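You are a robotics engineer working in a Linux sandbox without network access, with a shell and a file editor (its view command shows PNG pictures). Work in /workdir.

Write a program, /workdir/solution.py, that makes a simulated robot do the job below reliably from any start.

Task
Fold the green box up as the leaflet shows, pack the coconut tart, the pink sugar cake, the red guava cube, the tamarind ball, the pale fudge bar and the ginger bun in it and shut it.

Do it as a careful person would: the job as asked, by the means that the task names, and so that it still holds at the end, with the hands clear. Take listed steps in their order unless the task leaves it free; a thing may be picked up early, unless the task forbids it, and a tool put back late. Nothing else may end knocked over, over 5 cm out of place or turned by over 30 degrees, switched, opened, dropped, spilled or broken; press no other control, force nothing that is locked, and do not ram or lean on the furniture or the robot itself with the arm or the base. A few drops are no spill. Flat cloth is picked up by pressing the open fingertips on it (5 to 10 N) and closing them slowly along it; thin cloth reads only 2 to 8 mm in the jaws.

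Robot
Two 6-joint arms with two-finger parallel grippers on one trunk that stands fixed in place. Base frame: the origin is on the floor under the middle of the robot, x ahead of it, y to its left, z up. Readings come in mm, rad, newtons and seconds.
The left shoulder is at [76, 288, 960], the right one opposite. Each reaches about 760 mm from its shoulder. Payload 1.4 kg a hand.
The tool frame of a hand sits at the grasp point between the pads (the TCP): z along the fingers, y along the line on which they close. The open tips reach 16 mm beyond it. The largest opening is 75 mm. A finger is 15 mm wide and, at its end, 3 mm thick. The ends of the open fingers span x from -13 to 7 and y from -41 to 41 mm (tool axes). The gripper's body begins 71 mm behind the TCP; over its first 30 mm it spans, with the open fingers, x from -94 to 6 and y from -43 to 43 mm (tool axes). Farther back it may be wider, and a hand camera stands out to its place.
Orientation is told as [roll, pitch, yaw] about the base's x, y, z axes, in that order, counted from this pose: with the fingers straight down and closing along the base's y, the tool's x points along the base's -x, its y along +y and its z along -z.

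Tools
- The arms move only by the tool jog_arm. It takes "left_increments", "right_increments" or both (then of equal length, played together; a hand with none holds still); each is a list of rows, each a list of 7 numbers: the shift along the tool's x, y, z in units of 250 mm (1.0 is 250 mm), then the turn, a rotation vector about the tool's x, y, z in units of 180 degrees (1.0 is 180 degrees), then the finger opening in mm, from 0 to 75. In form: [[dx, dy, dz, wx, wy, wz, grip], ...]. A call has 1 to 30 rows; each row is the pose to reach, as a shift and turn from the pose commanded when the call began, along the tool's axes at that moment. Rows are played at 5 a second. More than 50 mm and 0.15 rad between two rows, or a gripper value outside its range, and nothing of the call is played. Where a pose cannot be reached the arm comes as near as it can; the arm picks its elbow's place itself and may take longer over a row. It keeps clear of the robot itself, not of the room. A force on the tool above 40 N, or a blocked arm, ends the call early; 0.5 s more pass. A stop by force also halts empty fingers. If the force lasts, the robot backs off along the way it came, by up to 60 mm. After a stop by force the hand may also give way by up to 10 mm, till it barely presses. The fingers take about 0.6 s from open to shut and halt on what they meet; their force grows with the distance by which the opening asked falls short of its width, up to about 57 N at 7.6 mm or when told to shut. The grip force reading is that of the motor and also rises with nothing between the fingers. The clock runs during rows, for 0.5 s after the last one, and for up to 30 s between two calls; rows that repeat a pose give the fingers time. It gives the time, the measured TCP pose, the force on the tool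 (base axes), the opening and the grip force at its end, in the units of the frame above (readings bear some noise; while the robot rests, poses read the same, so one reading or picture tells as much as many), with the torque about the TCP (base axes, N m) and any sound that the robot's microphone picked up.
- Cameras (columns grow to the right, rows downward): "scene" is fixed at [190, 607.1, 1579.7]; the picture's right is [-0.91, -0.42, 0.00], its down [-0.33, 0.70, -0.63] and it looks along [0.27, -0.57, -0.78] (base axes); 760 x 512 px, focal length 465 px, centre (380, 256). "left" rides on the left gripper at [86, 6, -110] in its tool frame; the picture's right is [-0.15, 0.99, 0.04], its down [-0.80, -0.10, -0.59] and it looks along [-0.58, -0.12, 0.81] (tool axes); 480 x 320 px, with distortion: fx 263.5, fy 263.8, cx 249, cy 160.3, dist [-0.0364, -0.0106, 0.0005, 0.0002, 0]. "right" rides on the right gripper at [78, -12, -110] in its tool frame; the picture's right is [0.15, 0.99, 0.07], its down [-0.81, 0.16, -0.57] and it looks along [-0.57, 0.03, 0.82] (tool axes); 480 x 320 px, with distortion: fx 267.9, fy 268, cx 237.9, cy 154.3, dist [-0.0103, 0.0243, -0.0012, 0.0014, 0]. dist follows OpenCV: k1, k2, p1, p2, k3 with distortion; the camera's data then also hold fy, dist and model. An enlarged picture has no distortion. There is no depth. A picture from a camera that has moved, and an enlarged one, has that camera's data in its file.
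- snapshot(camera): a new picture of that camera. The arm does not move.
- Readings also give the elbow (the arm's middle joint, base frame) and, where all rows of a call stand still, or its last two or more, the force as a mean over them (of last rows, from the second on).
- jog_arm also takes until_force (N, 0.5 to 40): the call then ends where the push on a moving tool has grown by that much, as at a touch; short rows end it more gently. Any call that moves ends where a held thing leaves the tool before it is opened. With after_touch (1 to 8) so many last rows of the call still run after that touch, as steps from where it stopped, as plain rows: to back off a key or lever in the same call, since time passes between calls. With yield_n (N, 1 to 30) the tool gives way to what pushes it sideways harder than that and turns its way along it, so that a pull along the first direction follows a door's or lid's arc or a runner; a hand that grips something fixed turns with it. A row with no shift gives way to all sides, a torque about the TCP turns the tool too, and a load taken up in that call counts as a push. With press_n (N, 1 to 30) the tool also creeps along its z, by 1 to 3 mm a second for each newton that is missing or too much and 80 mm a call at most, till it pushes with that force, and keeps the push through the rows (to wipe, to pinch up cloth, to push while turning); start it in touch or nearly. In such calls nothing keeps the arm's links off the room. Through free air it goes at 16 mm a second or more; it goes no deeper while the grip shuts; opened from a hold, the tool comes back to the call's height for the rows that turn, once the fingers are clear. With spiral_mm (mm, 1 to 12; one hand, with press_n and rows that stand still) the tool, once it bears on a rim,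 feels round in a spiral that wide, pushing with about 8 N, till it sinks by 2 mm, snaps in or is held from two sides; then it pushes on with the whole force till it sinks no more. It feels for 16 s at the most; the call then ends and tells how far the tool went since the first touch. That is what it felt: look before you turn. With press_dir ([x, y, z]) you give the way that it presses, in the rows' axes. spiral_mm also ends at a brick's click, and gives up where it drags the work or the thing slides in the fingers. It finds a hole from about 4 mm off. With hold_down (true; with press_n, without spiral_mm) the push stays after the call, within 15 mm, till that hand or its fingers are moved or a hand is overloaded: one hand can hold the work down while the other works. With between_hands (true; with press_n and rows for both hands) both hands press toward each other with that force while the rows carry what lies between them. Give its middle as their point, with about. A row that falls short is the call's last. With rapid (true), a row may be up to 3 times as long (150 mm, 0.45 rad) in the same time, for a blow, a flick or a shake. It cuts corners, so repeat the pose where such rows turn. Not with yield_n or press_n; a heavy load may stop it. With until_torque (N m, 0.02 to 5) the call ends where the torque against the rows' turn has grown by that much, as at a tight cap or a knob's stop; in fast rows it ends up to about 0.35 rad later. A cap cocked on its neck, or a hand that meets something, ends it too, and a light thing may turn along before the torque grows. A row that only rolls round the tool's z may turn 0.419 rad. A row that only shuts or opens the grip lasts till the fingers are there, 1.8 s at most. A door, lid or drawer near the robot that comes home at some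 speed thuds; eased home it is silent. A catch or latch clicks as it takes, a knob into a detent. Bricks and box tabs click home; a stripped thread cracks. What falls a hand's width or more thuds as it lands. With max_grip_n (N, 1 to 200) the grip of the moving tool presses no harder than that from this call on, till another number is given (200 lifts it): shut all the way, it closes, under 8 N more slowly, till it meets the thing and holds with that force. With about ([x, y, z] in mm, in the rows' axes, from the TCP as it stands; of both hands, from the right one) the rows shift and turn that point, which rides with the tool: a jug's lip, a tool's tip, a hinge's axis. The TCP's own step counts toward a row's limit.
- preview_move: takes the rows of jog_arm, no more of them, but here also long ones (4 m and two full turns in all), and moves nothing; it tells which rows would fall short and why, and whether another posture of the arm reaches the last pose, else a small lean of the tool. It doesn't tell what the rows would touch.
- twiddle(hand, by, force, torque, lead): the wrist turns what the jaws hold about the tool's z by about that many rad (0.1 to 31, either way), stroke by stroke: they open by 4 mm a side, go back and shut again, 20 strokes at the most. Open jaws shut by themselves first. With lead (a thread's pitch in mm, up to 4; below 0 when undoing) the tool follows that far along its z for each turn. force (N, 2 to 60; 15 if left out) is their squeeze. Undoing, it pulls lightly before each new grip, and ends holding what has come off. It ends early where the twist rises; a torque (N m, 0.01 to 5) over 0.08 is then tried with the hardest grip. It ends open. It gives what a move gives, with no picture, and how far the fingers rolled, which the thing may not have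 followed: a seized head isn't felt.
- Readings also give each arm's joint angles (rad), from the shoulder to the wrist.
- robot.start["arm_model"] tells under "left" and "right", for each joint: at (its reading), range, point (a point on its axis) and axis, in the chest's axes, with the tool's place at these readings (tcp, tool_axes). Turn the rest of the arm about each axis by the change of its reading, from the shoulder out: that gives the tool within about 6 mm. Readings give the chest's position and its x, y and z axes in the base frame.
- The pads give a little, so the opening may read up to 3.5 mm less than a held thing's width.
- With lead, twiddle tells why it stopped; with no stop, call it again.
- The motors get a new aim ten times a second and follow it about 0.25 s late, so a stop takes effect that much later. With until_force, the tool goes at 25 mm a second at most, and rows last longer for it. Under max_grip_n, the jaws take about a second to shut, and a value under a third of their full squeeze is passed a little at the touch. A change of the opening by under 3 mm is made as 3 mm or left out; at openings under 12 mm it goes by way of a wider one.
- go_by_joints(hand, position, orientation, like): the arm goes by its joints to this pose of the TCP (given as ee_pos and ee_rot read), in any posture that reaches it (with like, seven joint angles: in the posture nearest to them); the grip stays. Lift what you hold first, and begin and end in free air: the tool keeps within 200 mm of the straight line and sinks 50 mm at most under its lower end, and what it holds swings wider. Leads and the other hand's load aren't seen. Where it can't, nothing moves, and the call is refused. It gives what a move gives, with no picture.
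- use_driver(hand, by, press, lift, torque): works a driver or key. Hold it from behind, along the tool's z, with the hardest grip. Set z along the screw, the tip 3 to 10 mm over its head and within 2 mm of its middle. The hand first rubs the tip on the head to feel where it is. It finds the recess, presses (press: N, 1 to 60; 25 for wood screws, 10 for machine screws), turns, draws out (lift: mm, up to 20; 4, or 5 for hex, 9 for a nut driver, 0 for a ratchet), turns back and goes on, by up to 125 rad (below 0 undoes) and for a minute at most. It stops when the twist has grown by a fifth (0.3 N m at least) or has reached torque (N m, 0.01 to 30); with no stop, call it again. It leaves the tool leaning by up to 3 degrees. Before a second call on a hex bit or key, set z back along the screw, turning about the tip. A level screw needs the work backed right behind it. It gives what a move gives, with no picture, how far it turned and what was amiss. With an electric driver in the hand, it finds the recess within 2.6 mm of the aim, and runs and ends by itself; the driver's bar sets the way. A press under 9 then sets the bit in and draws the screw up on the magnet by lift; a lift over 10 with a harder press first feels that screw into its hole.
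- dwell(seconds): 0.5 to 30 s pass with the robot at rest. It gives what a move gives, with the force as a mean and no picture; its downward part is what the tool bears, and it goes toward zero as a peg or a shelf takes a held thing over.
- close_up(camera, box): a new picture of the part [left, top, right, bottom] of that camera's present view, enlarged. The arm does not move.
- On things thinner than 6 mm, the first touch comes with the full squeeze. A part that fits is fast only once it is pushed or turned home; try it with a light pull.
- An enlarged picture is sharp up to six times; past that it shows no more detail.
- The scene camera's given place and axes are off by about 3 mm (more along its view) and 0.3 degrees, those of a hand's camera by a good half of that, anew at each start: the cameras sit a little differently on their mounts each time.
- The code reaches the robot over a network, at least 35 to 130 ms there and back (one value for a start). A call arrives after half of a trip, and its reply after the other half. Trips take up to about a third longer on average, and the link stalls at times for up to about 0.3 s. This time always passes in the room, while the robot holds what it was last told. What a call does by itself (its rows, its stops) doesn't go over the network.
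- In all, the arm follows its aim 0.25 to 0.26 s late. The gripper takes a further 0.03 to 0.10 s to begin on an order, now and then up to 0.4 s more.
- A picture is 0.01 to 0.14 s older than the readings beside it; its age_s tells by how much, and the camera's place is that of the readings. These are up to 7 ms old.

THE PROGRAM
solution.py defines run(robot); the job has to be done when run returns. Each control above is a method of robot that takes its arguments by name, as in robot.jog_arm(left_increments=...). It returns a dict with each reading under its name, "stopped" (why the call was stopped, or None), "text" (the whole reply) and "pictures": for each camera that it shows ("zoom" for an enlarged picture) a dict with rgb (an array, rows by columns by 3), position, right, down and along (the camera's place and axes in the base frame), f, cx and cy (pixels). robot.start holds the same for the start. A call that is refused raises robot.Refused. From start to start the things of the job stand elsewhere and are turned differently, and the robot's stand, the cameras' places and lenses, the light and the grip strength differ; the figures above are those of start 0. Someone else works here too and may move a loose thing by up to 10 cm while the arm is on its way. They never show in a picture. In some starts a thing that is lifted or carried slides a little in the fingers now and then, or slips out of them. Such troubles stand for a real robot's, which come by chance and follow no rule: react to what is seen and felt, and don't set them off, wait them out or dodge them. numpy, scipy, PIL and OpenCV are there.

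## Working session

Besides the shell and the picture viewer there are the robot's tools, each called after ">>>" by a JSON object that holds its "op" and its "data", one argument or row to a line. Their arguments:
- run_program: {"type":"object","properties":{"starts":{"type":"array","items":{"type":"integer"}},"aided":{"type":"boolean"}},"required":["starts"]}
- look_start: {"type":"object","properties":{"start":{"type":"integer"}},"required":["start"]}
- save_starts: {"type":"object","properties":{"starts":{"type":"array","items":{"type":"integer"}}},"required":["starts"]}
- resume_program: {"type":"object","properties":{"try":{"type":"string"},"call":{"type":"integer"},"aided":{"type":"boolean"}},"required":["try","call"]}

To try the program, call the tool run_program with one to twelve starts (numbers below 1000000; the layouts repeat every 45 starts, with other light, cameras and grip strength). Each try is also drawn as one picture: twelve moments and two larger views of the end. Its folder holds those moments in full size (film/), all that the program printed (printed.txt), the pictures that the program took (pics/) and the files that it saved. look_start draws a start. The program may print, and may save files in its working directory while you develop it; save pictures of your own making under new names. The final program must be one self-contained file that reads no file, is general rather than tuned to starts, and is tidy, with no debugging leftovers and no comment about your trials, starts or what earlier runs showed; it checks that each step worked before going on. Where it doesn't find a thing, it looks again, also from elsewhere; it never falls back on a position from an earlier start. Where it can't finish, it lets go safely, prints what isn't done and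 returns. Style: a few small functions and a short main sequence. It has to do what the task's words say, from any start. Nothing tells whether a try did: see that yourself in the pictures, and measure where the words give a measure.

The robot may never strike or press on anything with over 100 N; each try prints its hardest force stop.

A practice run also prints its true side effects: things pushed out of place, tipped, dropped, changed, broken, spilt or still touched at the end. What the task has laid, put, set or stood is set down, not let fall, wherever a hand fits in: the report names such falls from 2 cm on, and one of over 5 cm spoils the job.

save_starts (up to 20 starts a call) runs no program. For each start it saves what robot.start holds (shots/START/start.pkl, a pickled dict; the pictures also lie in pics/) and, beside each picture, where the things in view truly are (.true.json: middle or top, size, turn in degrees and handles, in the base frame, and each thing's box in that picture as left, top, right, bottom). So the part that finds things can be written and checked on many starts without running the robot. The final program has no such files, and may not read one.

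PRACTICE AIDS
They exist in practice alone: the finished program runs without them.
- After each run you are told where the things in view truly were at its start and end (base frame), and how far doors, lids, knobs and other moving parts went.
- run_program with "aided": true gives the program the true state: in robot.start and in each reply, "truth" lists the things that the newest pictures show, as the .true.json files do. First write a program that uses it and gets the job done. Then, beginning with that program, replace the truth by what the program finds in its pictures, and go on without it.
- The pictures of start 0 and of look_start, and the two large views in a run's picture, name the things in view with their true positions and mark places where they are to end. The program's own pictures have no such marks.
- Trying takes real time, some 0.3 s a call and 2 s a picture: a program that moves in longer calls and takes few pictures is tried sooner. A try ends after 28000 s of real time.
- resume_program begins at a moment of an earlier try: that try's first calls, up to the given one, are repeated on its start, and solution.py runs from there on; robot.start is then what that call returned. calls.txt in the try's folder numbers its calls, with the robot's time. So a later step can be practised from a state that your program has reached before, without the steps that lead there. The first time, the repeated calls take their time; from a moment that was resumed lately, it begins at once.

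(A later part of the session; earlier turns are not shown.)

```bash
cd /workdir && ls && ls src dev && wc -l src/* dev/*.py && cat src/a_arm.py
```

```text
dev
pics
runs
shots
solution.py
src
start0
states
dev:
__pycache__
an1.py
an2.py
back1.py
build.sh
cal1.pkl
cal1.py
cal2.py
close1.py
core.py
dry.py
ex.py
fing.py
fold.py
front1.py
front2.py
keep.py
keep2.py
keep3.py
leaf.py
lib0.py
lib1.py
lower1.py
main.py
mont.py
pack1.py
phase1.py
phase2.py
phase2b.py
phase2c.py
phase2d.py
press1.py
r2.py
r3.py
r4.py
r5.py
reach.py
steps.py
stroke_old.py
t1.py
t2.pkl
t2.py
t3.py
top.py
tuck1.py
u.py
wings2.py

src:
a_arm.py
b_see.py
c_cal.py
   230 src/a_arm.py
   202 src/b_see.py
    52 src/c_cal.py
    23 dev/an1.py
    20 dev/an2.py
    17 dev/back1.py
    73 dev/cal1.py
    29 dev/cal2.py
    32 dev/close1.py
   206 dev/core.py
    30 dev/dry.py
    51 dev/ex.py
    19 dev/fing.py
   110 dev/fold.py
    29 dev/front1.py
    19 dev/front2.py
    21 dev/keep.py
    22 dev/keep2.py
     7 dev/keep3.py
    22 dev/leaf.py
    79 dev/lib0.py
    79 dev/lib1.py
    33 dev/lower1.py
   484 dev/main.py
    16 dev/mont.py
    31 dev/pack1.py
    29 dev/phase1.py
    41 dev/phase2.py
    44 dev/phase2b.py
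    36 dev/phase2c.py
    36 dev/phase2d.py
    17 dev/press1.py
    41 dev/r2.py
    14 dev/r3.py
    16 dev/r4.py
    24 dev/r5.py
    23 dev/reach.py
    86 dev/steps.py
    25 dev/stroke_old.py
     9 dev/t1.py
    35 dev/t2.py
     8 dev/t3.py
    16 dev/top.py
    24 dev/tuck1.py
    26 dev/u.py
    20 dev/wings2.py
  2506 total
import copy
from collections import namedtuple

import cv2
import numpy as np
from scipy.ndimage import gaussian_filter1d, map_coordinates
from scipy.optimize import least_squares
from scipy.spatial.transform import Rotation

X, Y, Z = np.eye(3)
DOWN = np.diag([-1.0, 1.0, -1.0])
TIP = np.array([1.0, 0.0, 16.0])
JOINTS = [0, 1, 3, 4, 5, 6]
STIFFNESS = np.array([70, 70, 70, 30, 10, 10]) * 1000.0  # N mm per rad
FLEX = 0.1
CARD = 3.0
NEAR, FAR = -1, 1

# A place for the fingertips, with the opening, and the force that they apply
# at `lever` mm along the closing line.
Way = namedtuple("Way", "p R grip force lever", defaults=(0 * Z, 0.0))


class Trouble(Exception):
    """A step did not go as planned."""


def turn(axis, degrees):
    return cv2.Rodrigues(np.radians(degrees) * np.asarray(axis, float))[0]


def exp(vector):
    return cv2.Rodrigues(np.asarray(vector, float))[0]


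def log(R):
    return Rotation.from_matrix(R).as_rotvec()


def polar(degrees):
    return np.array([np.cos(np.radians(degrees)), np.sin(np.radians(degrees))])


def unit(vectors):
    return vectors / (np.linalg.norm(vectors, axis=-1, keepdims=True) + 1e-12)


def dot(a, b):
    return (a * b).sum(-1)


def rotated(axes, vectors):
    return np.einsum("nij,nj->ni", axes, vectors)


def camera_place(picture):
    axes = np.transpose([picture[key] for key in ("right", "down", "along")])
    return np.array(picture["position"], float), Rotation.from_matrix(axes).as_matrix()


# ---------------------------------------------------------------- the arms

class Arm:
    """One soft arm, with its joint offsets, friction and give made up for."""

    def __init__(self, robot, name):
        self.robot, self.name, self.other = robot, name, None
        model, chest = robot.start["arm_model"][name], np.array(robot.start["chest position"])
        self.zero, self.range, self.points, self.axes = (
            np.array(model[key])[JOINTS] for key in ("at", "range", "point", "axis"))
        self.points += chest
        self.axes /= np.linalg.norm(self.axes, axis=1, keepdims=True)
        self.tool = Rotation.from_matrix(np.transpose(model["tool_axes"])).as_matrix()
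        self.tip = model["tcp"] + chest + self.tool @ TIP
        eye, axes = camera_place((robot.start["pictures"].get(name) or robot.snapshot(camera=name)["pictures"][name]))
        self.eye, self.eye_axes = self.tool.T @ (eye - self.tip), self.tool.T @ axes
        self.q = self.aim = self.command = self.zero
        self.offset = np.zeros(6)
        self.lead = np.array([[-4, -25, -19, -14, -13, -13], [4, 23, 10, 15, 14, 12]]) / 1000
        self.sense, self.nudge = np.zeros((2, 6))
        self.way = Way(*self.pose(), 75)
        self.reply, self.adrift = robot.start, False

    def forward(self, q):
        """Fingertip place, tool axes and Jacobian at these joint angles."""
        R, shift, axes, points = np.eye(3), np.zeros(3), [], []
        for axis, point, angle in zip(self.axes, self.points, q - self.zero):
            axes.append(R @ axis)
            points.append(R @ point + shift)
            step = exp(axis * angle)
            shift, R = shift + R @ (point - step @ point), R @ step
        p = R @ self.tip + shift
        return p, R @ self.tool, np.vstack([np.cross(axes, p - points).T, np.transpose(axes)])

    def pose(self):
        return self.forward(self.q + self.offset)[:2]

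    def solve(self, way, seed=None, margin=0.03):
        """Joint readings for a way point, or None where it is out of reach."""
        if seed is None:
            x, y, _ = way.p - 170 * way.R[:, 2] - self.points[0]
            seed = np.array([np.arctan2(y, x) * self.axes[0, 2], 0.7, 1.6, 0.5, 1.57, 0])
        q = seed
        for _ in range(40):
            p, R, J = self.forward(q + self.offset)
            error = np.r_[way.p - p, 200 * log(way.R @ R.T)]
            if np.abs(error).max() < 0.05:
                return q
            J[3:] *= 200
            step = np.linalg.solve(J.T @ J + 10 * np.eye(6), J.T @ error)
            q = np.clip(q + step * min(1, 0.4 / np.abs(step).max()), *(self.range + [margin, -margin]).T)
        return None

    def joints(self, way, seed=None):
        q = self.solve(way, seed)
        if q is None:
            raise Trouble(f"the {self.name} hand cannot reach {np.round(way.p)}")
        return q

    def lines(self, ways, speed, count=None):
        """Joint aims, five a second, along straight lines through the way points."""
        path, a, q = [], self.way, self.aim
        for b in ways:
            twist = log(b.R @ a.R.T)
            length = max(np.linalg.norm(b.p - a.p), 150 * np.linalg.norm(twist),
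                         abs(b.grip - a.grip) / 1.5, 1.5 * np.linalg.norm(b.force - a.force))
            steps = count or max(1, int(np.ceil(5 * length / speed)))
            for t in np.arange(1, steps + 1) / steps:
                p, _, grip, force, lever = (u + t * (v - u) for u, v in zip(a, b))
                way = Way(p, exp(t * twist) @ a.R, grip, force, lever)
                q = self.joints(way, q)
                path.append((q, way))
            a = b
        return path

    def go(self, *ways, speed=120, wait=0.0, **options):
        """Straight through the way points, then `wait` seconds at the last."""
        path = self.lines(ways, speed)
        self.play(path + path[-1:] * int(5 * wait), options)

    def go_both(self, mine, others, steps):
        """Both hands in step, with so many rows for each pair of way points."""
        self.play(self.lines(mine, 0, steps), {}, self.other.lines(others, 0, steps))

    def swing(self, way):
        """Through free air by the joints."""
        if self.adrift:
            self.rejoin()
        q = self.joints(way)
        count = int(np.abs(q - self.aim).max() / 0.11) + 2
        self.play([(step, way) for step in np.linspace(self.aim, q, count)[1:]], {})

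    def settle(self, way, tolerance=2.0):
        """Go to a free way point and nudge the joints until the readings agree with it."""
        before = self.q
        self.go(way, speed=70, wait=0.4)
        for j in np.flatnonzero((self.q - before) * self.sense > 0.01):
            side = int(self.sense[j] > 0)
            self.lead[side, j] += np.clip(self.command[j] - self.q[j] - self.lead[side, j], -0.015, 0.015) / 4
        for _ in range(4):
            if np.linalg.norm(self.pose()[0] - way.p) < tolerance:
                return
            miss = np.where(np.abs(self.aim - self.q) > 0.003, self.aim - self.q, 0)
            self.nudge = np.where(miss * self.sense < 0, 0, self.nudge + np.clip(0.8 * miss, -0.015, 0.015))
            self.sense = np.where(miss, np.sign(miss), self.sense)
            self.go(way, wait=0.2)

    def commands(self, path):
        """Joint commands that lead the aims by friction and load."""
        commands, last = [], self.motor if self.way.force.any() else self.q
        previous = self.command
        for q, way in path:
            _, R, J = self.forward(q + self.offset)
            give = J.T @ np.r_[way.force, np.cross(way.lever * R[:, 1], way.force)] / STIFFNESS
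            motor = q + FLEX * give
            self.nudge = self.nudge * np.exp(-np.abs(motor - last) / 0.03)
            self.sense, last = np.clip(self.sense + (motor - last) / 0.0012, -1, 1), motor
            lead = self.lead.mean(0) + self.sense * (self.lead[1] - self.lead[0]) / 2
            command = np.clip(motor + give + lead + self.nudge, *(self.range + [0.01, -0.01]).T)
            step = J @ (command - previous)
            count = int(max(np.linalg.norm(step[:3]) / 44, np.linalg.norm(step[3:]) / 0.14)) + 1
            commands += [(c, way.grip) for c in np.linspace(previous, command, count + 1)[1:]]
            previous = command
        (self.aim, self.way), self.motor = path[-1], last
        return commands

    def rows(self, commands):
        p0, R0, _ = self.forward(self.command)
        rows = []
        for self.command, grip in commands:
            p, R, _ = self.forward(self.command)
            shift = R0.T @ (p - R @ TIP - p0) + TIP
            rows.append(np.r_[shift / 250, log(R0.T @ R) / np.pi, np.clip(grip, 0, 75)].tolist())
        return rows

    def play(self, path, options, others=None):
        plans = {arm: arm.commands(aims) for arm, aims in ((self, path), (self.other, others)) if aims}
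        length = max(map(len, plans.values()))
        for i in range(0, length, 30):
            rows = {arm.name + "_increments": arm.rows((plan + plan[-1:] * length)[i:min(i + 30, length)])
                    for arm, plan in plans.items()}
            reply = self.robot.jog_arm(**rows, **options)
            self.read(reply)
            if reply["stopped"] or "out of reach" in reply["text"]:
                for arm in plans:
                    arm.lose_track()
                raise Trouble(reply["stopped"] or [l for l in reply["text"].split("\n") if "out of reach" in l][0])

    def read(self, reply):
        for arm in (self, self.other):
            arm.reply, arm.q = reply, np.array(reply[arm.name + "_joint angles"])[JOINTS]

    def lose_track(self):
        self.aim = self.command = self.q
        self.way, self.adrift = Way(*self.pose(), self.way.grip), True

    def rejoin(self):
        """Set the robot's own commanded pose anew, after a move that was cut short."""
        p, R, _ = self.forward(self.command)
        self.read(self.robot.go_by_joints(hand=self.name, position=(p - R @ TIP).tolist(),
                                          orientation=Rotation.from_matrix(R @ DOWN).as_euler("xyz").tolist()))
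        self.adrift = False

    @property
    def width(self):
        return self.reply[self.name + "_gripper_width"]

    @property
    def squeeze(self):
        return self.reply[self.name + "_grasp_force"]
```

```bash
cd /workdir && cat src/b_see.py src/c_cal.py solution.py dev/build.sh
```

```text
# ---------------------------------------------------------------- seeing the box

class Place(namedtuple("Place", "origin yaw")):
    """Where the box is: the table under the middle of its base, with y toward the lid."""

    @property
    def R(self):
        return turn(Z, self.yaw)

    def at(self, x, y, z=0.0):
        return self.origin + self.R @ [x, y, z]

    def moved(self, x, y, yaw=0.0):
        return Place(np.array([x, y, self.origin[2]]), yaw)

    def toward(self, goal, share):
        return Place(*(a + share * (b - a) for a, b in zip(self, goal)))


Panel = namedtuple("Panel", "parent hinge out outline")


def blank():
    """The panels of the flat box, each with the crease by which it hangs on its parent."""
    def mirrored(*half):
        return np.array(half + tuple((-x, y) for x, y in half[::-1]))
    panels = {
        "base": Panel(None, 81.5 * Y, -Y, mirrored((106.5, -81.5), (106.5, 81.5))),
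        "front": Panel("base", -81.5 * Y, -Y, mirrored((106.5, -124), (106.5, -81.5))),
        "top": Panel("front", -124 * Y, -Y, mirrored((102.6, -131.3), (103, -124))),
        "inner": Panel("top", -131.3 * Y, -Y, mirrored(
            (40.7, -171.8), (42.5, -174.7), (73.5, -174.7), (75.3, -171.8), (100, -171.8), (102.6, -131.3))),
        "back": Panel(None, 81.5 * Y, Y, mirrored((106.2, 81.5), (106.2, 125))),
        "lid": Panel("back", 125 * Y, Y, mirrored((102, 125), (102, 277.5))),
        "flap": Panel("lid", 277.5 * Y, Y, mirrored((97, 277.5), (85.2, 312.3)))}
    for side in NEAR, FAR:
        for name, parent, hinge, out, *outline in (
                ("side", "base", 106.5, side * X, (106.5, -78.5), (149, -78.5), (149, 78.5), (106.5, 78.5)),
                ("front ear", ("side", side), 78.5, -Y,
                 (109.3, -78.5), (109.3, -133.3), (137.2, -133.3), (147.2, -113.5), (147.2, -78.5)),
                ("back ear", ("side", side), 78.5, Y,
                 (109.3, 78.5), (147.2, 78.5), (147.2, 109.5), (137.2, 129.2), (109.3, 129.2)),
                ("wing", "lid", 102, side * X,
                 (102, 131.8), (113, 136), (124, 148.5), (136.6, 169.7), (136.6, 257.7), (102, 271.3))):
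            panels[name, side] = Panel(parent, hinge * out, out, np.array(outline[::side]) * [side, 1])
    return panels


PANELS = blank()
INDEX = {name: i for i, name in enumerate(PANELS)}
CHART = np.full((1200, 1200), -1, np.int16)
for _name, _panel in PANELS.items():
    cv2.fillPoly(CHART, [np.int32(np.round(2 * _panel.outline + 400))], INDEX[_name])


def panel_at(points):
    column, row = np.clip(2 * points[..., :2] + 400.5, 0, 1199).astype(int).T
    return CHART[row, column].T


def rim_points():
    """Points around all panels, once for each face: panel, face, place, outward direction, whether cut."""
    found = []
    for i, panel in enumerate(PANELS.values()):
        corners = np.pad(panel.outline, ((0, 0), (0, 1)))
        for a, b in zip(corners, np.roll(corners, -1, 0)):
            count = int(np.linalg.norm(b - a) / 7)
            found += [(i, face, a + (b - a) * (k + 0.5) / count, np.cross(unit(b - a), Z))
                      for k in range(count) for face in (-1, 1)]
    owner, face, points, out = map(np.array, zip(*found))
    return owner, face, points, out, panel_at(points + 1.4 * out) < 0


OWNER, FACE, RIM, OUTWARD, CUT = rim_points()


def frames(state):
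    """Axes and origins that take each panel from the flat blank to the room."""
    placed = {None: (turn(Z, state[3]), state[:3] + CARD / 2 * Z)}
    for (name, panel), angle in zip(PANELS.items(), state[4:]):
        R, origin = placed[panel.parent]
        folded = R @ turn([panel.out[1], -panel.out[0], 0], angle)
        placed[name] = folded, origin + (R - folded) @ panel.hinge
    return map(np.array, zip(*(placed[name] for name in PANELS)))


class View:
    """A picture without distortion or colour cast, and the place of its camera."""

    def __init__(self, picture):
        self.K = np.array([[picture["f"], 0, picture["cx"] - 0.5],
                           [0, picture.get("fy") or picture["f"], picture["cy"] - 0.5], [0, 0, 1]])
        self.p, self.R = camera_place(picture)
        rgb = cv2.undistort(np.float32(picture["rgb"]) + 3, self.K, picture.get("dist"))
        self.clear = cv2.erode(np.uint8(rgb[..., 0] > 2), np.ones((5, 5)), borderValue=0)
        rgb = cv2.GaussianBlur(np.maximum(rgb, 1), (0, 0), 0.8)
        pale = rgb[rgb.max(2) < 1.4 * rgb.min(2)]
        self.rgb = rgb / np.median(pale[pale[:, 1] > 0.6 * np.percentile(pale[:, 1], 90)], axis=0)
        red, green, blue = np.moveaxis(self.rgb, 2, 0)
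        self.greenness = green - (red + blue) / 2
        self.green = np.uint8(green > 1.16 * np.maximum(red, blue))

    def project(self, points, shake=np.zeros(6)):
        seen = (points - self.p - shake[:3]) @ exp(shake[3:] / 200) @ self.R @ self.K.T
        return seen[..., :2] / np.maximum(seen[..., 2:], 1)

    def on_level(self, pixels, height):
        rays = np.insert(pixels, 2, 1, axis=-1) @ np.linalg.inv(self.K).T @ self.R.T
        return self.p + rays * (height - self.p[2]) / np.minimum(rays[..., 2:], -1e-3)


def sample(image, pixels, order=0):
    return map_coordinates(image, [pixels[..., 1], pixels[..., 0]], order=order)


def borders(view, state):
    """Where the green should end in this view: panels, points on them, and the way out of the green."""
    axes, origins = frames(state)
    R, eyes = axes[OWNER], np.einsum("pji,pj->pi", axes, view.p - origins)[:, None]

    def depth(points):
        rays = unit(points - view.p) @ axes
        far = -eyes[..., 2] / (rays[..., 2] + 1e-9)
        hit = (far > 0) & (panel_at(eyes + far[..., None] * rays) == np.arange(len(axes))[:, None])
        return np.where(hit, far, np.inf).min(0)

    points, out, normal = rotated(R, RIM) + origins[OWNER], rotated(R, OUTWARD), R[:, :, 2] * FACE[:, None]
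    distance, eye = np.linalg.norm(view.p - points, axis=1), unit(view.p - points)
    pixel = distance / view.K[0, 0]
    aside = unit(np.cross(np.cross(out, normal), eye))
    aside *= np.sign(dot(aside, normal))[:, None]
    points = points + CARD / 2 * np.where(CUT[:, None], normal, aside)
    beyond, across = (np.isfinite(depth(points + way * (2.5 + 2 * pixel[:, None]) * aside)) for way in (1, -1))
    flutes_show = CARD * dot(out, eye) > np.maximum(pixel, 1)
    usable = np.where(CUT, np.where(flutes_show, beyond, (beyond != across) & (dot(normal, eye) > 0)),
                      across & ~beyond)
    pixels = view.project(points)
    usable &= (depth(points) > distance - 6) & (sample(view.clear, pixels) > 0)
    leaving = unit(((aside * np.where(beyond, -1, 1)[:, None]) @ view.R)[:, :2])
    local = np.einsum("nji,nj->ni", R, points - origins[OWNER])
    return OWNER[usable], local[usable], pixels[usable], leaving[usable]


def edges(view, pixels, leaving, reach):
    """How far along each line the green ends, and whether it does."""
    steps = np.arange(-reach - 4, reach + 4.1, 0.25)
    lines = pixels[:, None] + steps[:, None] * leaving[:, None]
    level = sample(view.greenness, lines, 1)
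    drop = -4 * gaussian_filter1d(level, 2, axis=1, order=1)[:, 12:-12]
    fair = (sample(view.green, lines[:, :-24]) & sample(view.clear, lines[:, 24:])) > 0
    fair &= (drop > 0.1 * level[:, :-24]) & (drop >= np.roll(drop, 1, 1)) & (drop >= np.roll(drop, -1, 1))
    merit = fair * drop * np.maximum(0, 1 - (steps[12:-12] / (reach + 0.9)) ** 2)
    return steps[12:-12][merit.argmax(1)], merit.max(1, initial=0) > 0.004


Fit = namedtuple("Fit", "state shake weight support")


def fit(view, state, spread, unrest=1.0, reach=22):
    """Fit the box, and the camera's place a little, to the edges in a view."""
    spread = np.r_[spread, [unrest] * 6]
    free, start = np.flatnonzero(spread), np.r_[state, np.zeros(6)]
    values = start.copy()
    for reach in np.r_[np.geomspace(reach, 3, 9), 3, 3]:
        moved = copy.copy(view)
        moved.p, moved.R = view.p + values[-6:-3], exp(values[-3:] / 200) @ view.R
        owner, local, pixels, leaving = borders(moved, values[:-6])
        miss, found = edges(view, pixels, leaving, reach)

        def shift(values):
            axes, origins = frames(values[:-6])
            return dot(view.project(rotated(axes[owner], local) + origins[owner], values[-6:]) - pixels, leaving)

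        slopes = np.transpose([shift(values + 0.01 * step) / 0.01 for step in np.eye(len(values))[free]])
        step, noise = np.zeros(len(free)), reach / 4
        for _ in range(4):
            trusted = slopes.T * found / (noise ** 2 + (miss - slopes @ step) ** 2) / 4
            weight = trusted @ slopes + np.diag(spread[free] ** -2.0)
            step = np.linalg.solve(weight, trusted @ miss + (start - values)[free] / spread[free] ** 2)
        values[free] += step
    agree = found & (np.abs(miss) < 1.6)
    return Fit(values[:-6], values[-6:], weight[-6:, -6:], agree.sum() / (len(agree) + 10))


def search(view, state, turns):
    """Slide the box's shape over the whole table, and fit it where it covers the most green."""
    corner, cell = np.array([0, -500]), 4
    grid = np.moveaxis(np.mgrid[:230, :330], 0, -1) * cell + corner
    pixels = view.project(np.insert(np.float64(grid), 2, state[2], axis=2))
    chart = np.float32((2.0 * sample(view.green, pixels) - 1) * sample(view.clear, pixels))
    tries = []
    for yaw in state[3] + turns:
        shape = np.zeros((170, 170), np.float32)
        for R, origin, panel in zip(*frames(np.r_[state[:3], yaw, state[4:]]), PANELS.values()):
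            shadow = view.on_level(view.project(panel.outline @ R[:, :2].T + origin), state[2])
            cv2.fillPoly(shape, [np.int32((shadow - state[:3])[:, 1::-1] / cell + 85.5)], 1)
        scores = cv2.filter2D(chart, -1, 2 * shape - cv2.dilate(shape, np.ones((11, 11))))
        best = np.unravel_index(scores.argmax(), scores.shape)
        tries.append((scores.max(), *grid[best], state[2], yaw))
    return np.r_[max(tries)[1:], state[4:]]


def hand_view(arm):
    """A picture from the hand's camera, with the hand itself masked."""
    view = View(arm.robot.snapshot(camera=arm.name)["pictures"][arm.name])
    p, R = arm.pose()
    view.p, view.R = p + R @ arm.eye, R @ arm.eye_axes
    for side in -1, 1:
        finger = (FINGER + arm.width / 2 * Y) * [1, side, 1]
        cv2.fillConvexPoly(view.clear, cv2.convexHull(np.int32(view.project(p + finger @ R.T))), 0)
    view.clear[int(0.81 * len(view.clear)):] = 0
    return view


FINGER = np.array([(8, -3, 3), (8, 6, 3), (-8, -3, 3), (10, -3, -71), (10, 28, -62), (-91, 30, -60), (-91, -4, -60)])


def upright(camera):
    """Tool axes with the fingers straight down and the hand's camera on this side."""
    return np.column_stack([camera, np.cross(camera, Z), -Z])


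def heading(degrees):
    return np.r_[polar(degrees), 0]


def gaze(arm, target, eye, camera, grip=75):
    """The way point that shows the target above the fingertips, seen from `eye`."""
    level = upright(camera)
    now, wanted = level @ unit([-0.36, 0, 0.93]), unit(target - eye)
    R = exp(unit(np.cross(now, wanted)) * np.arccos(now @ wanted)) @ level
    return Way(eye - R @ arm.eye, R, grip)


def rest(arm, swivel=0.0):
    """Draw the arm back above its base, turned away from the other one by `swivel` rad."""
    q = [swivel * np.sign(arm.points[0, 1] * arm.axes[0, 2]), 0, 1.75, 1.25, 1.57, 0]
    arm.swing(Way(*arm.forward(q + arm.offset)[:2], arm.way.grip))


def viewpoints(arm, place, low, high):
    """Hand poses of all sorts, within the given corners, that show the flat box."""
    dice = np.random.default_rng(0)
    for _ in range(3000):
        eye = dice.uniform(low, high) + place.origin * Z
        target = place.at(*dice.uniform([-80, -120], [80, 220]))
        way = gaze(arm, target, eye, heading(dice.uniform(0, 360)))
        sight = target - eye
        if (way.p[2] > place.origin[2] + 80 and 270 < way.p[0] < 500 and way.R[2, 2] < -0.6
                and 180 < np.linalg.norm(sight) < -1.7 * sight[2] and (way.p - 180 * way.R[:, 2])[0] > 210
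                and arm.solve(way, margin=0.15) is not None):
            yield way
import sys,pickle,itertools
sys.path.insert(0,'/workdir/dev')
from main import *
def run(robot):
    L,R=Arm(robot,'left'),Arm(robot,'right');L.other,R.other=R,L
    v=View(robot.start['pictures']['scene']);s=search(v,np.r_[400,150,740,np.zeros(16)],np.arange(-180,180,4))
    s=fit(v,s,np.r_[30,30,20,10,np.zeros(15)],0.001,10).state;P=Place(s[:3],s[3]);log=[]
    rest(R,.3)
    for a,lo,hi in((L,[220,0,170],[520,480,330]),(R,[220,-350,170],[520,220,330])):
        for w in itertools.islice(viewpoints(a,P,lo,hi),18):
            try: a.swing(w)
            except Trouble as e: print(e);continue
            v=hand_view(a);log.append((a.name,a.q,a.sense,a.command,a.aim,v))
        rest(a,1.2)
    b=[t for t in robot.start['truth'] if t['name']=='green box'][0]
    for *_,v in log: v.rgb=np.uint8(np.clip(v.rgb*170,0,255))
    pickle.dump((dict(robot.start),s,b,log),open('log.pkl','wb'))
cat /workdir/src/[a-z]_*.py > /workdir/dev/main.py
```

```bash
cd /workdir && cat dev/t2.py dev/t3.py dev/lib0.py
```

```text
from main import *
import pickle,time,sys
np.set_printoptions(linewidth=220,suppress=True,precision=1)
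PRI=dict(off=[60]*6,mount=[2.5]*3+[.6]*3,lag=[2.5]*6,sag=[.01,25,25,60,60,.01],world=[4,4,4,1.2])
LAG=np.array([4,3,2,2,3,1.])
def cam(a,x,q,sense):
    J=a.forward(q)[2];p,R,_=a.forward(q);load=(J[:3]+np.cross(J[3:].T,R@[-42,0,-120]).T)[2]/1000
    p,R,_=a.forward(q+(x[:6]+(x[12:18]-LAG)*sense-x[18:24]*(load-LOAD0))/1000)
    return p+R@(a.eye+x[6:9]),R@exp(x[9:12]/200)@a.eye_axes,p
LOAD0=0
def resid(a,x,o,O):
    q,sense,p,R,W,_=o;pc,Rc,_=cam(a,x,q,sense);T=exp(Z*x[27]/200)
    return np.r_[O+x[24:27]+T@(p-O)-pc,200*log(T@R@Rc.T)]
def solve(a,obs,O,keys,x0=None):
    pri=np.concatenate([np.array(PRI[k])*(k in keys) for k in PRI]);fr=np.flatnonzero(pri)
    def full(y): x=np.zeros(28);x[fr]=y*pri[fr];return x
    r=least_squares(lambda y:np.concatenate([y]+[np.arcsinh(o[4]@resid(a,full(y),o,O)/2)*2 for o in obs]),np.zeros(len(fr)) if x0 is None else x0[fr]/pri[fr],max_nfev=8)
    return full(r.x)
if __name__=='__main__':
  out={}
  for n in(0,2,11,14):
    st,s,b,lg=pickle.load(open(f'/workdir/runs/100_start{n}/log.pkl','rb'))
    class Rb: start=st
    for h in('left','right'):
        a=Arm(Rb,h);obs=[];x=np.zeros(28);sup=[]
        for _,q,sense,cmd,aim,v in[l for l in lg if l[0]==h]:
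            v.p,v.R,_=cam(a,x,q,sense)
            f=fit(v,s,0*s,30,70 if len(obs)<2 else 30);sup.append(f.support)
            if f.support>.6:
                C=np.linalg.inv(f.weight)+np.diag([.7]*3+[.5]*3)**2
                obs.append((q,sense,v.p+f.shake[:3],exp(f.shake[3:]/200)@v.R,np.linalg.cholesky(np.linalg.inv(C)).T,np.sqrt(np.diag(C))[:3].max()))
                if len(obs)<6: x=solve(a,obs,s[:3],['off'],x)
        print(n,h,np.round(sup,2).tolist(),np.array([o[5] for o in obs]))
        a.robot=a.reply=None;out[n,h]=a,obs,s,b
  pickle.dump(out,open('t2.pkl','wb'))
from t2 import *
for (n,h),(a,obs,s,b) in pickle.load(open('t2.pkl','rb')).items():
    print(n,h)
    for keys in(['off','mount','world'],['off','mount','world','sag'],['off','mount','world','sag','lag']):
        x=solve(a,obs,s[:3],keys);e=[]
        for o in obs:
            r=resid(a,x,o,s[:3]);pc,_,tip=cam(a,x,*o[:2]);e.append(r[:3]+np.cross(r[3:]/200,tip-pc))
        print('  rms',np.sqrt(np.mean(np.square(e),0)),'box',s[:3]+x[24:27]-b['centre']+[0,0,1.5],x[:6].round(),x[6:12],*(x[12:18].round(),)*('lag' in keys),x[19:23].round())
import numpy as np, cv2, time, pickle, os
from scipy.spatial.transform import Rotation as Rot
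DOWN=np.diag([-1.,1.,-1.])
def ori(rpy): return Rot.from_euler('xyz',rpy).as_matrix()@DOWN
def rpy(R): return Rot.from_matrix(R@DOWN).as_euler('xyz')
def rx(a): return Rot.from_euler('x',a,degrees=True).as_matrix()
def ry(a): return Rot.from_euler('y',a,degrees=True).as_matrix()
def rz(a): return Rot.from_euler('z',a,degrees=True).as_matrix()
def proj(c,P):
    P=np.asarray(P,float)-np.array(c['position'])
    z=P@np.array(c['along'])
    return np.stack([c['cx']+c['f']*(P@np.array(c['right']))/z,c['cy']+c['f']*(P@np.array(c['down']))/z],-1)
class Bot:
    def __init__(s,robot):
        s.r=robot; s.last=robot.start
        s.cmd={h:(np.array(s.last[h+'_ee_pos']),ori(s.last[h+'_ee_rot'])) for h in('left','right')}
        s.grip={h:75 for h in s.cmd}
        s.scene=robot.start['pictures'].get('scene')
    def meas(s,h): return np.array(s.last[h+'_ee_pos']),ori(s.last[h+'_ee_rot'])
    def move(s,step=40,astep=.14,hold=0,**kw):
        T={h:kw.pop(h) for h in('left','right') if h in kw}
        n=1
        for h,(p,R,g) in T.items():
            p0,R0=s.cmd[h]
            n=max(n,int(np.ceil(np.linalg.norm(p-p0)/step)),int(np.ceil(Rot.from_matrix(R0.T@R).magnitude()/astep)))
        path={}
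        for h,(p,R,g) in T.items():
            p0,R0=s.cmd[h];w=Rot.from_matrix(R0.T@R).as_rotvec()
            path[h]=[(p0+(np.array(p)-p0)*t,R0@Rot.from_rotvec(w*t).as_matrix(),g) for t in list(np.arange(1,n+1)/n)+[1]*hold]
        return s.play(path,**kw)
    def play(s,path,**kw):
        n=len(next(iter(path.values())))
        for i in range(0,n,30):
            a={}
            for h,L in path.items():
                p0,R0=s.cmd[h]
                a[h+'_increments']=[[*map(float,R0.T@(p-p0)/250),*map(float,Rot.from_matrix(R0.T@R).as_rotvec()/np.pi),float(g)] for p,R,g in L[i:i+30]]
                s.cmd[h]=L[i:i+30][-1][:2]
            s.last=s.r.jog_arm(**a,**kw)
            if s.last['stopped']: print('STOP',s.last['stopped']); break
        return s.last
    def show(s,h,tag=''):
        p,R=s.meas(h);p0,R0=s.cmd[h]
        print(tag,h,'t',s.last['t'],'cmd',p0.round(1),'err',(p-p0).round(1),np.degrees(Rot.from_matrix(R@R0.T).as_rotvec()).round(1),'F',s.last[h+'_force'],s.last[h+'_gripper_width'])
    def zoom(s,P,w=126):
        u,v=proj(s.scene,P);h=w*512/760
        u=np.clip(u,w/2,760-w/2);v=np.clip(v,h/2,512-h/2)
        return s.r.close_up(camera='scene',box=[int(u-w/2),int(v-h/2),int(u+w/2),int(v+h/2)])
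def parts(r):
    return {t['name'][10:]:t['now'] for t in r.get('truth',[]) if 'now' in t}
def boxpose(r):
    t=[t for t in r['truth'] if t['name']=='green box'][0]
    return t['centre'],t['yaw'],t['tilt']
def rod(w):
    return cv2.Rodrigues(np.asarray(w,float))[0]
def logR(R): return Rot.from_matrix(R).as_rotvec()
class Kin:
    def __init__(s,start,h):
        m=start['arm_model'][h];k=[0,1,3,4,5,6]
        o=np.array(start['chest position'])
        s.at=np.array(m['at'])[k];s.rng=np.array(m['range'])[k]
        s.pt=np.array(m['point'])[k]+o;s.ax=np.array(m['axis'])[k];s.ax/=np.linalg.norm(s.ax,axis=1)[:,None]
        s.tcp=np.array(m['tcp'])+o;s.R=Rot.from_matrix(np.array(m['tool_axes']).T).as_matrix()
    def fk(s,q,full=False):
        R=np.eye(3);t=np.zeros(3);A=[];P=[]
        for a,p,d in zip(s.ax,s.pt,q-s.at):
            A.append(R@a);P.append(R@p+t)
            r=rod(a*d);t=t+R@(p-r@p);R=R@r
        p=R@s.tcp+t;A=np.array(A);P=np.array(P)
        J=np.vstack([np.cross(A,p-P).T,A.T])
        return (p,R@s.R,J,P,A) if full else (p,R@s.R,J)
    def ik(s,p,R,q):
        q=np.array(q,float)
        for i in range(60):
            p0,R0,J=s.fk(q);e=np.r_[p-p0,200*logR(R@R0.T)];J[3:]*=200
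            if np.abs(e).max()<.01:break
            d=np.linalg.solve(J.T@J+10*np.eye(6),J.T@e);q=np.clip(q+d*min(1,.4/np.abs(d).max()),*s.rng.T)
        return q,np.abs(e).max()
def joints(r,h): return np.array(r[h+'_joint angles'])[[0,1,3,4,5,6]]
```

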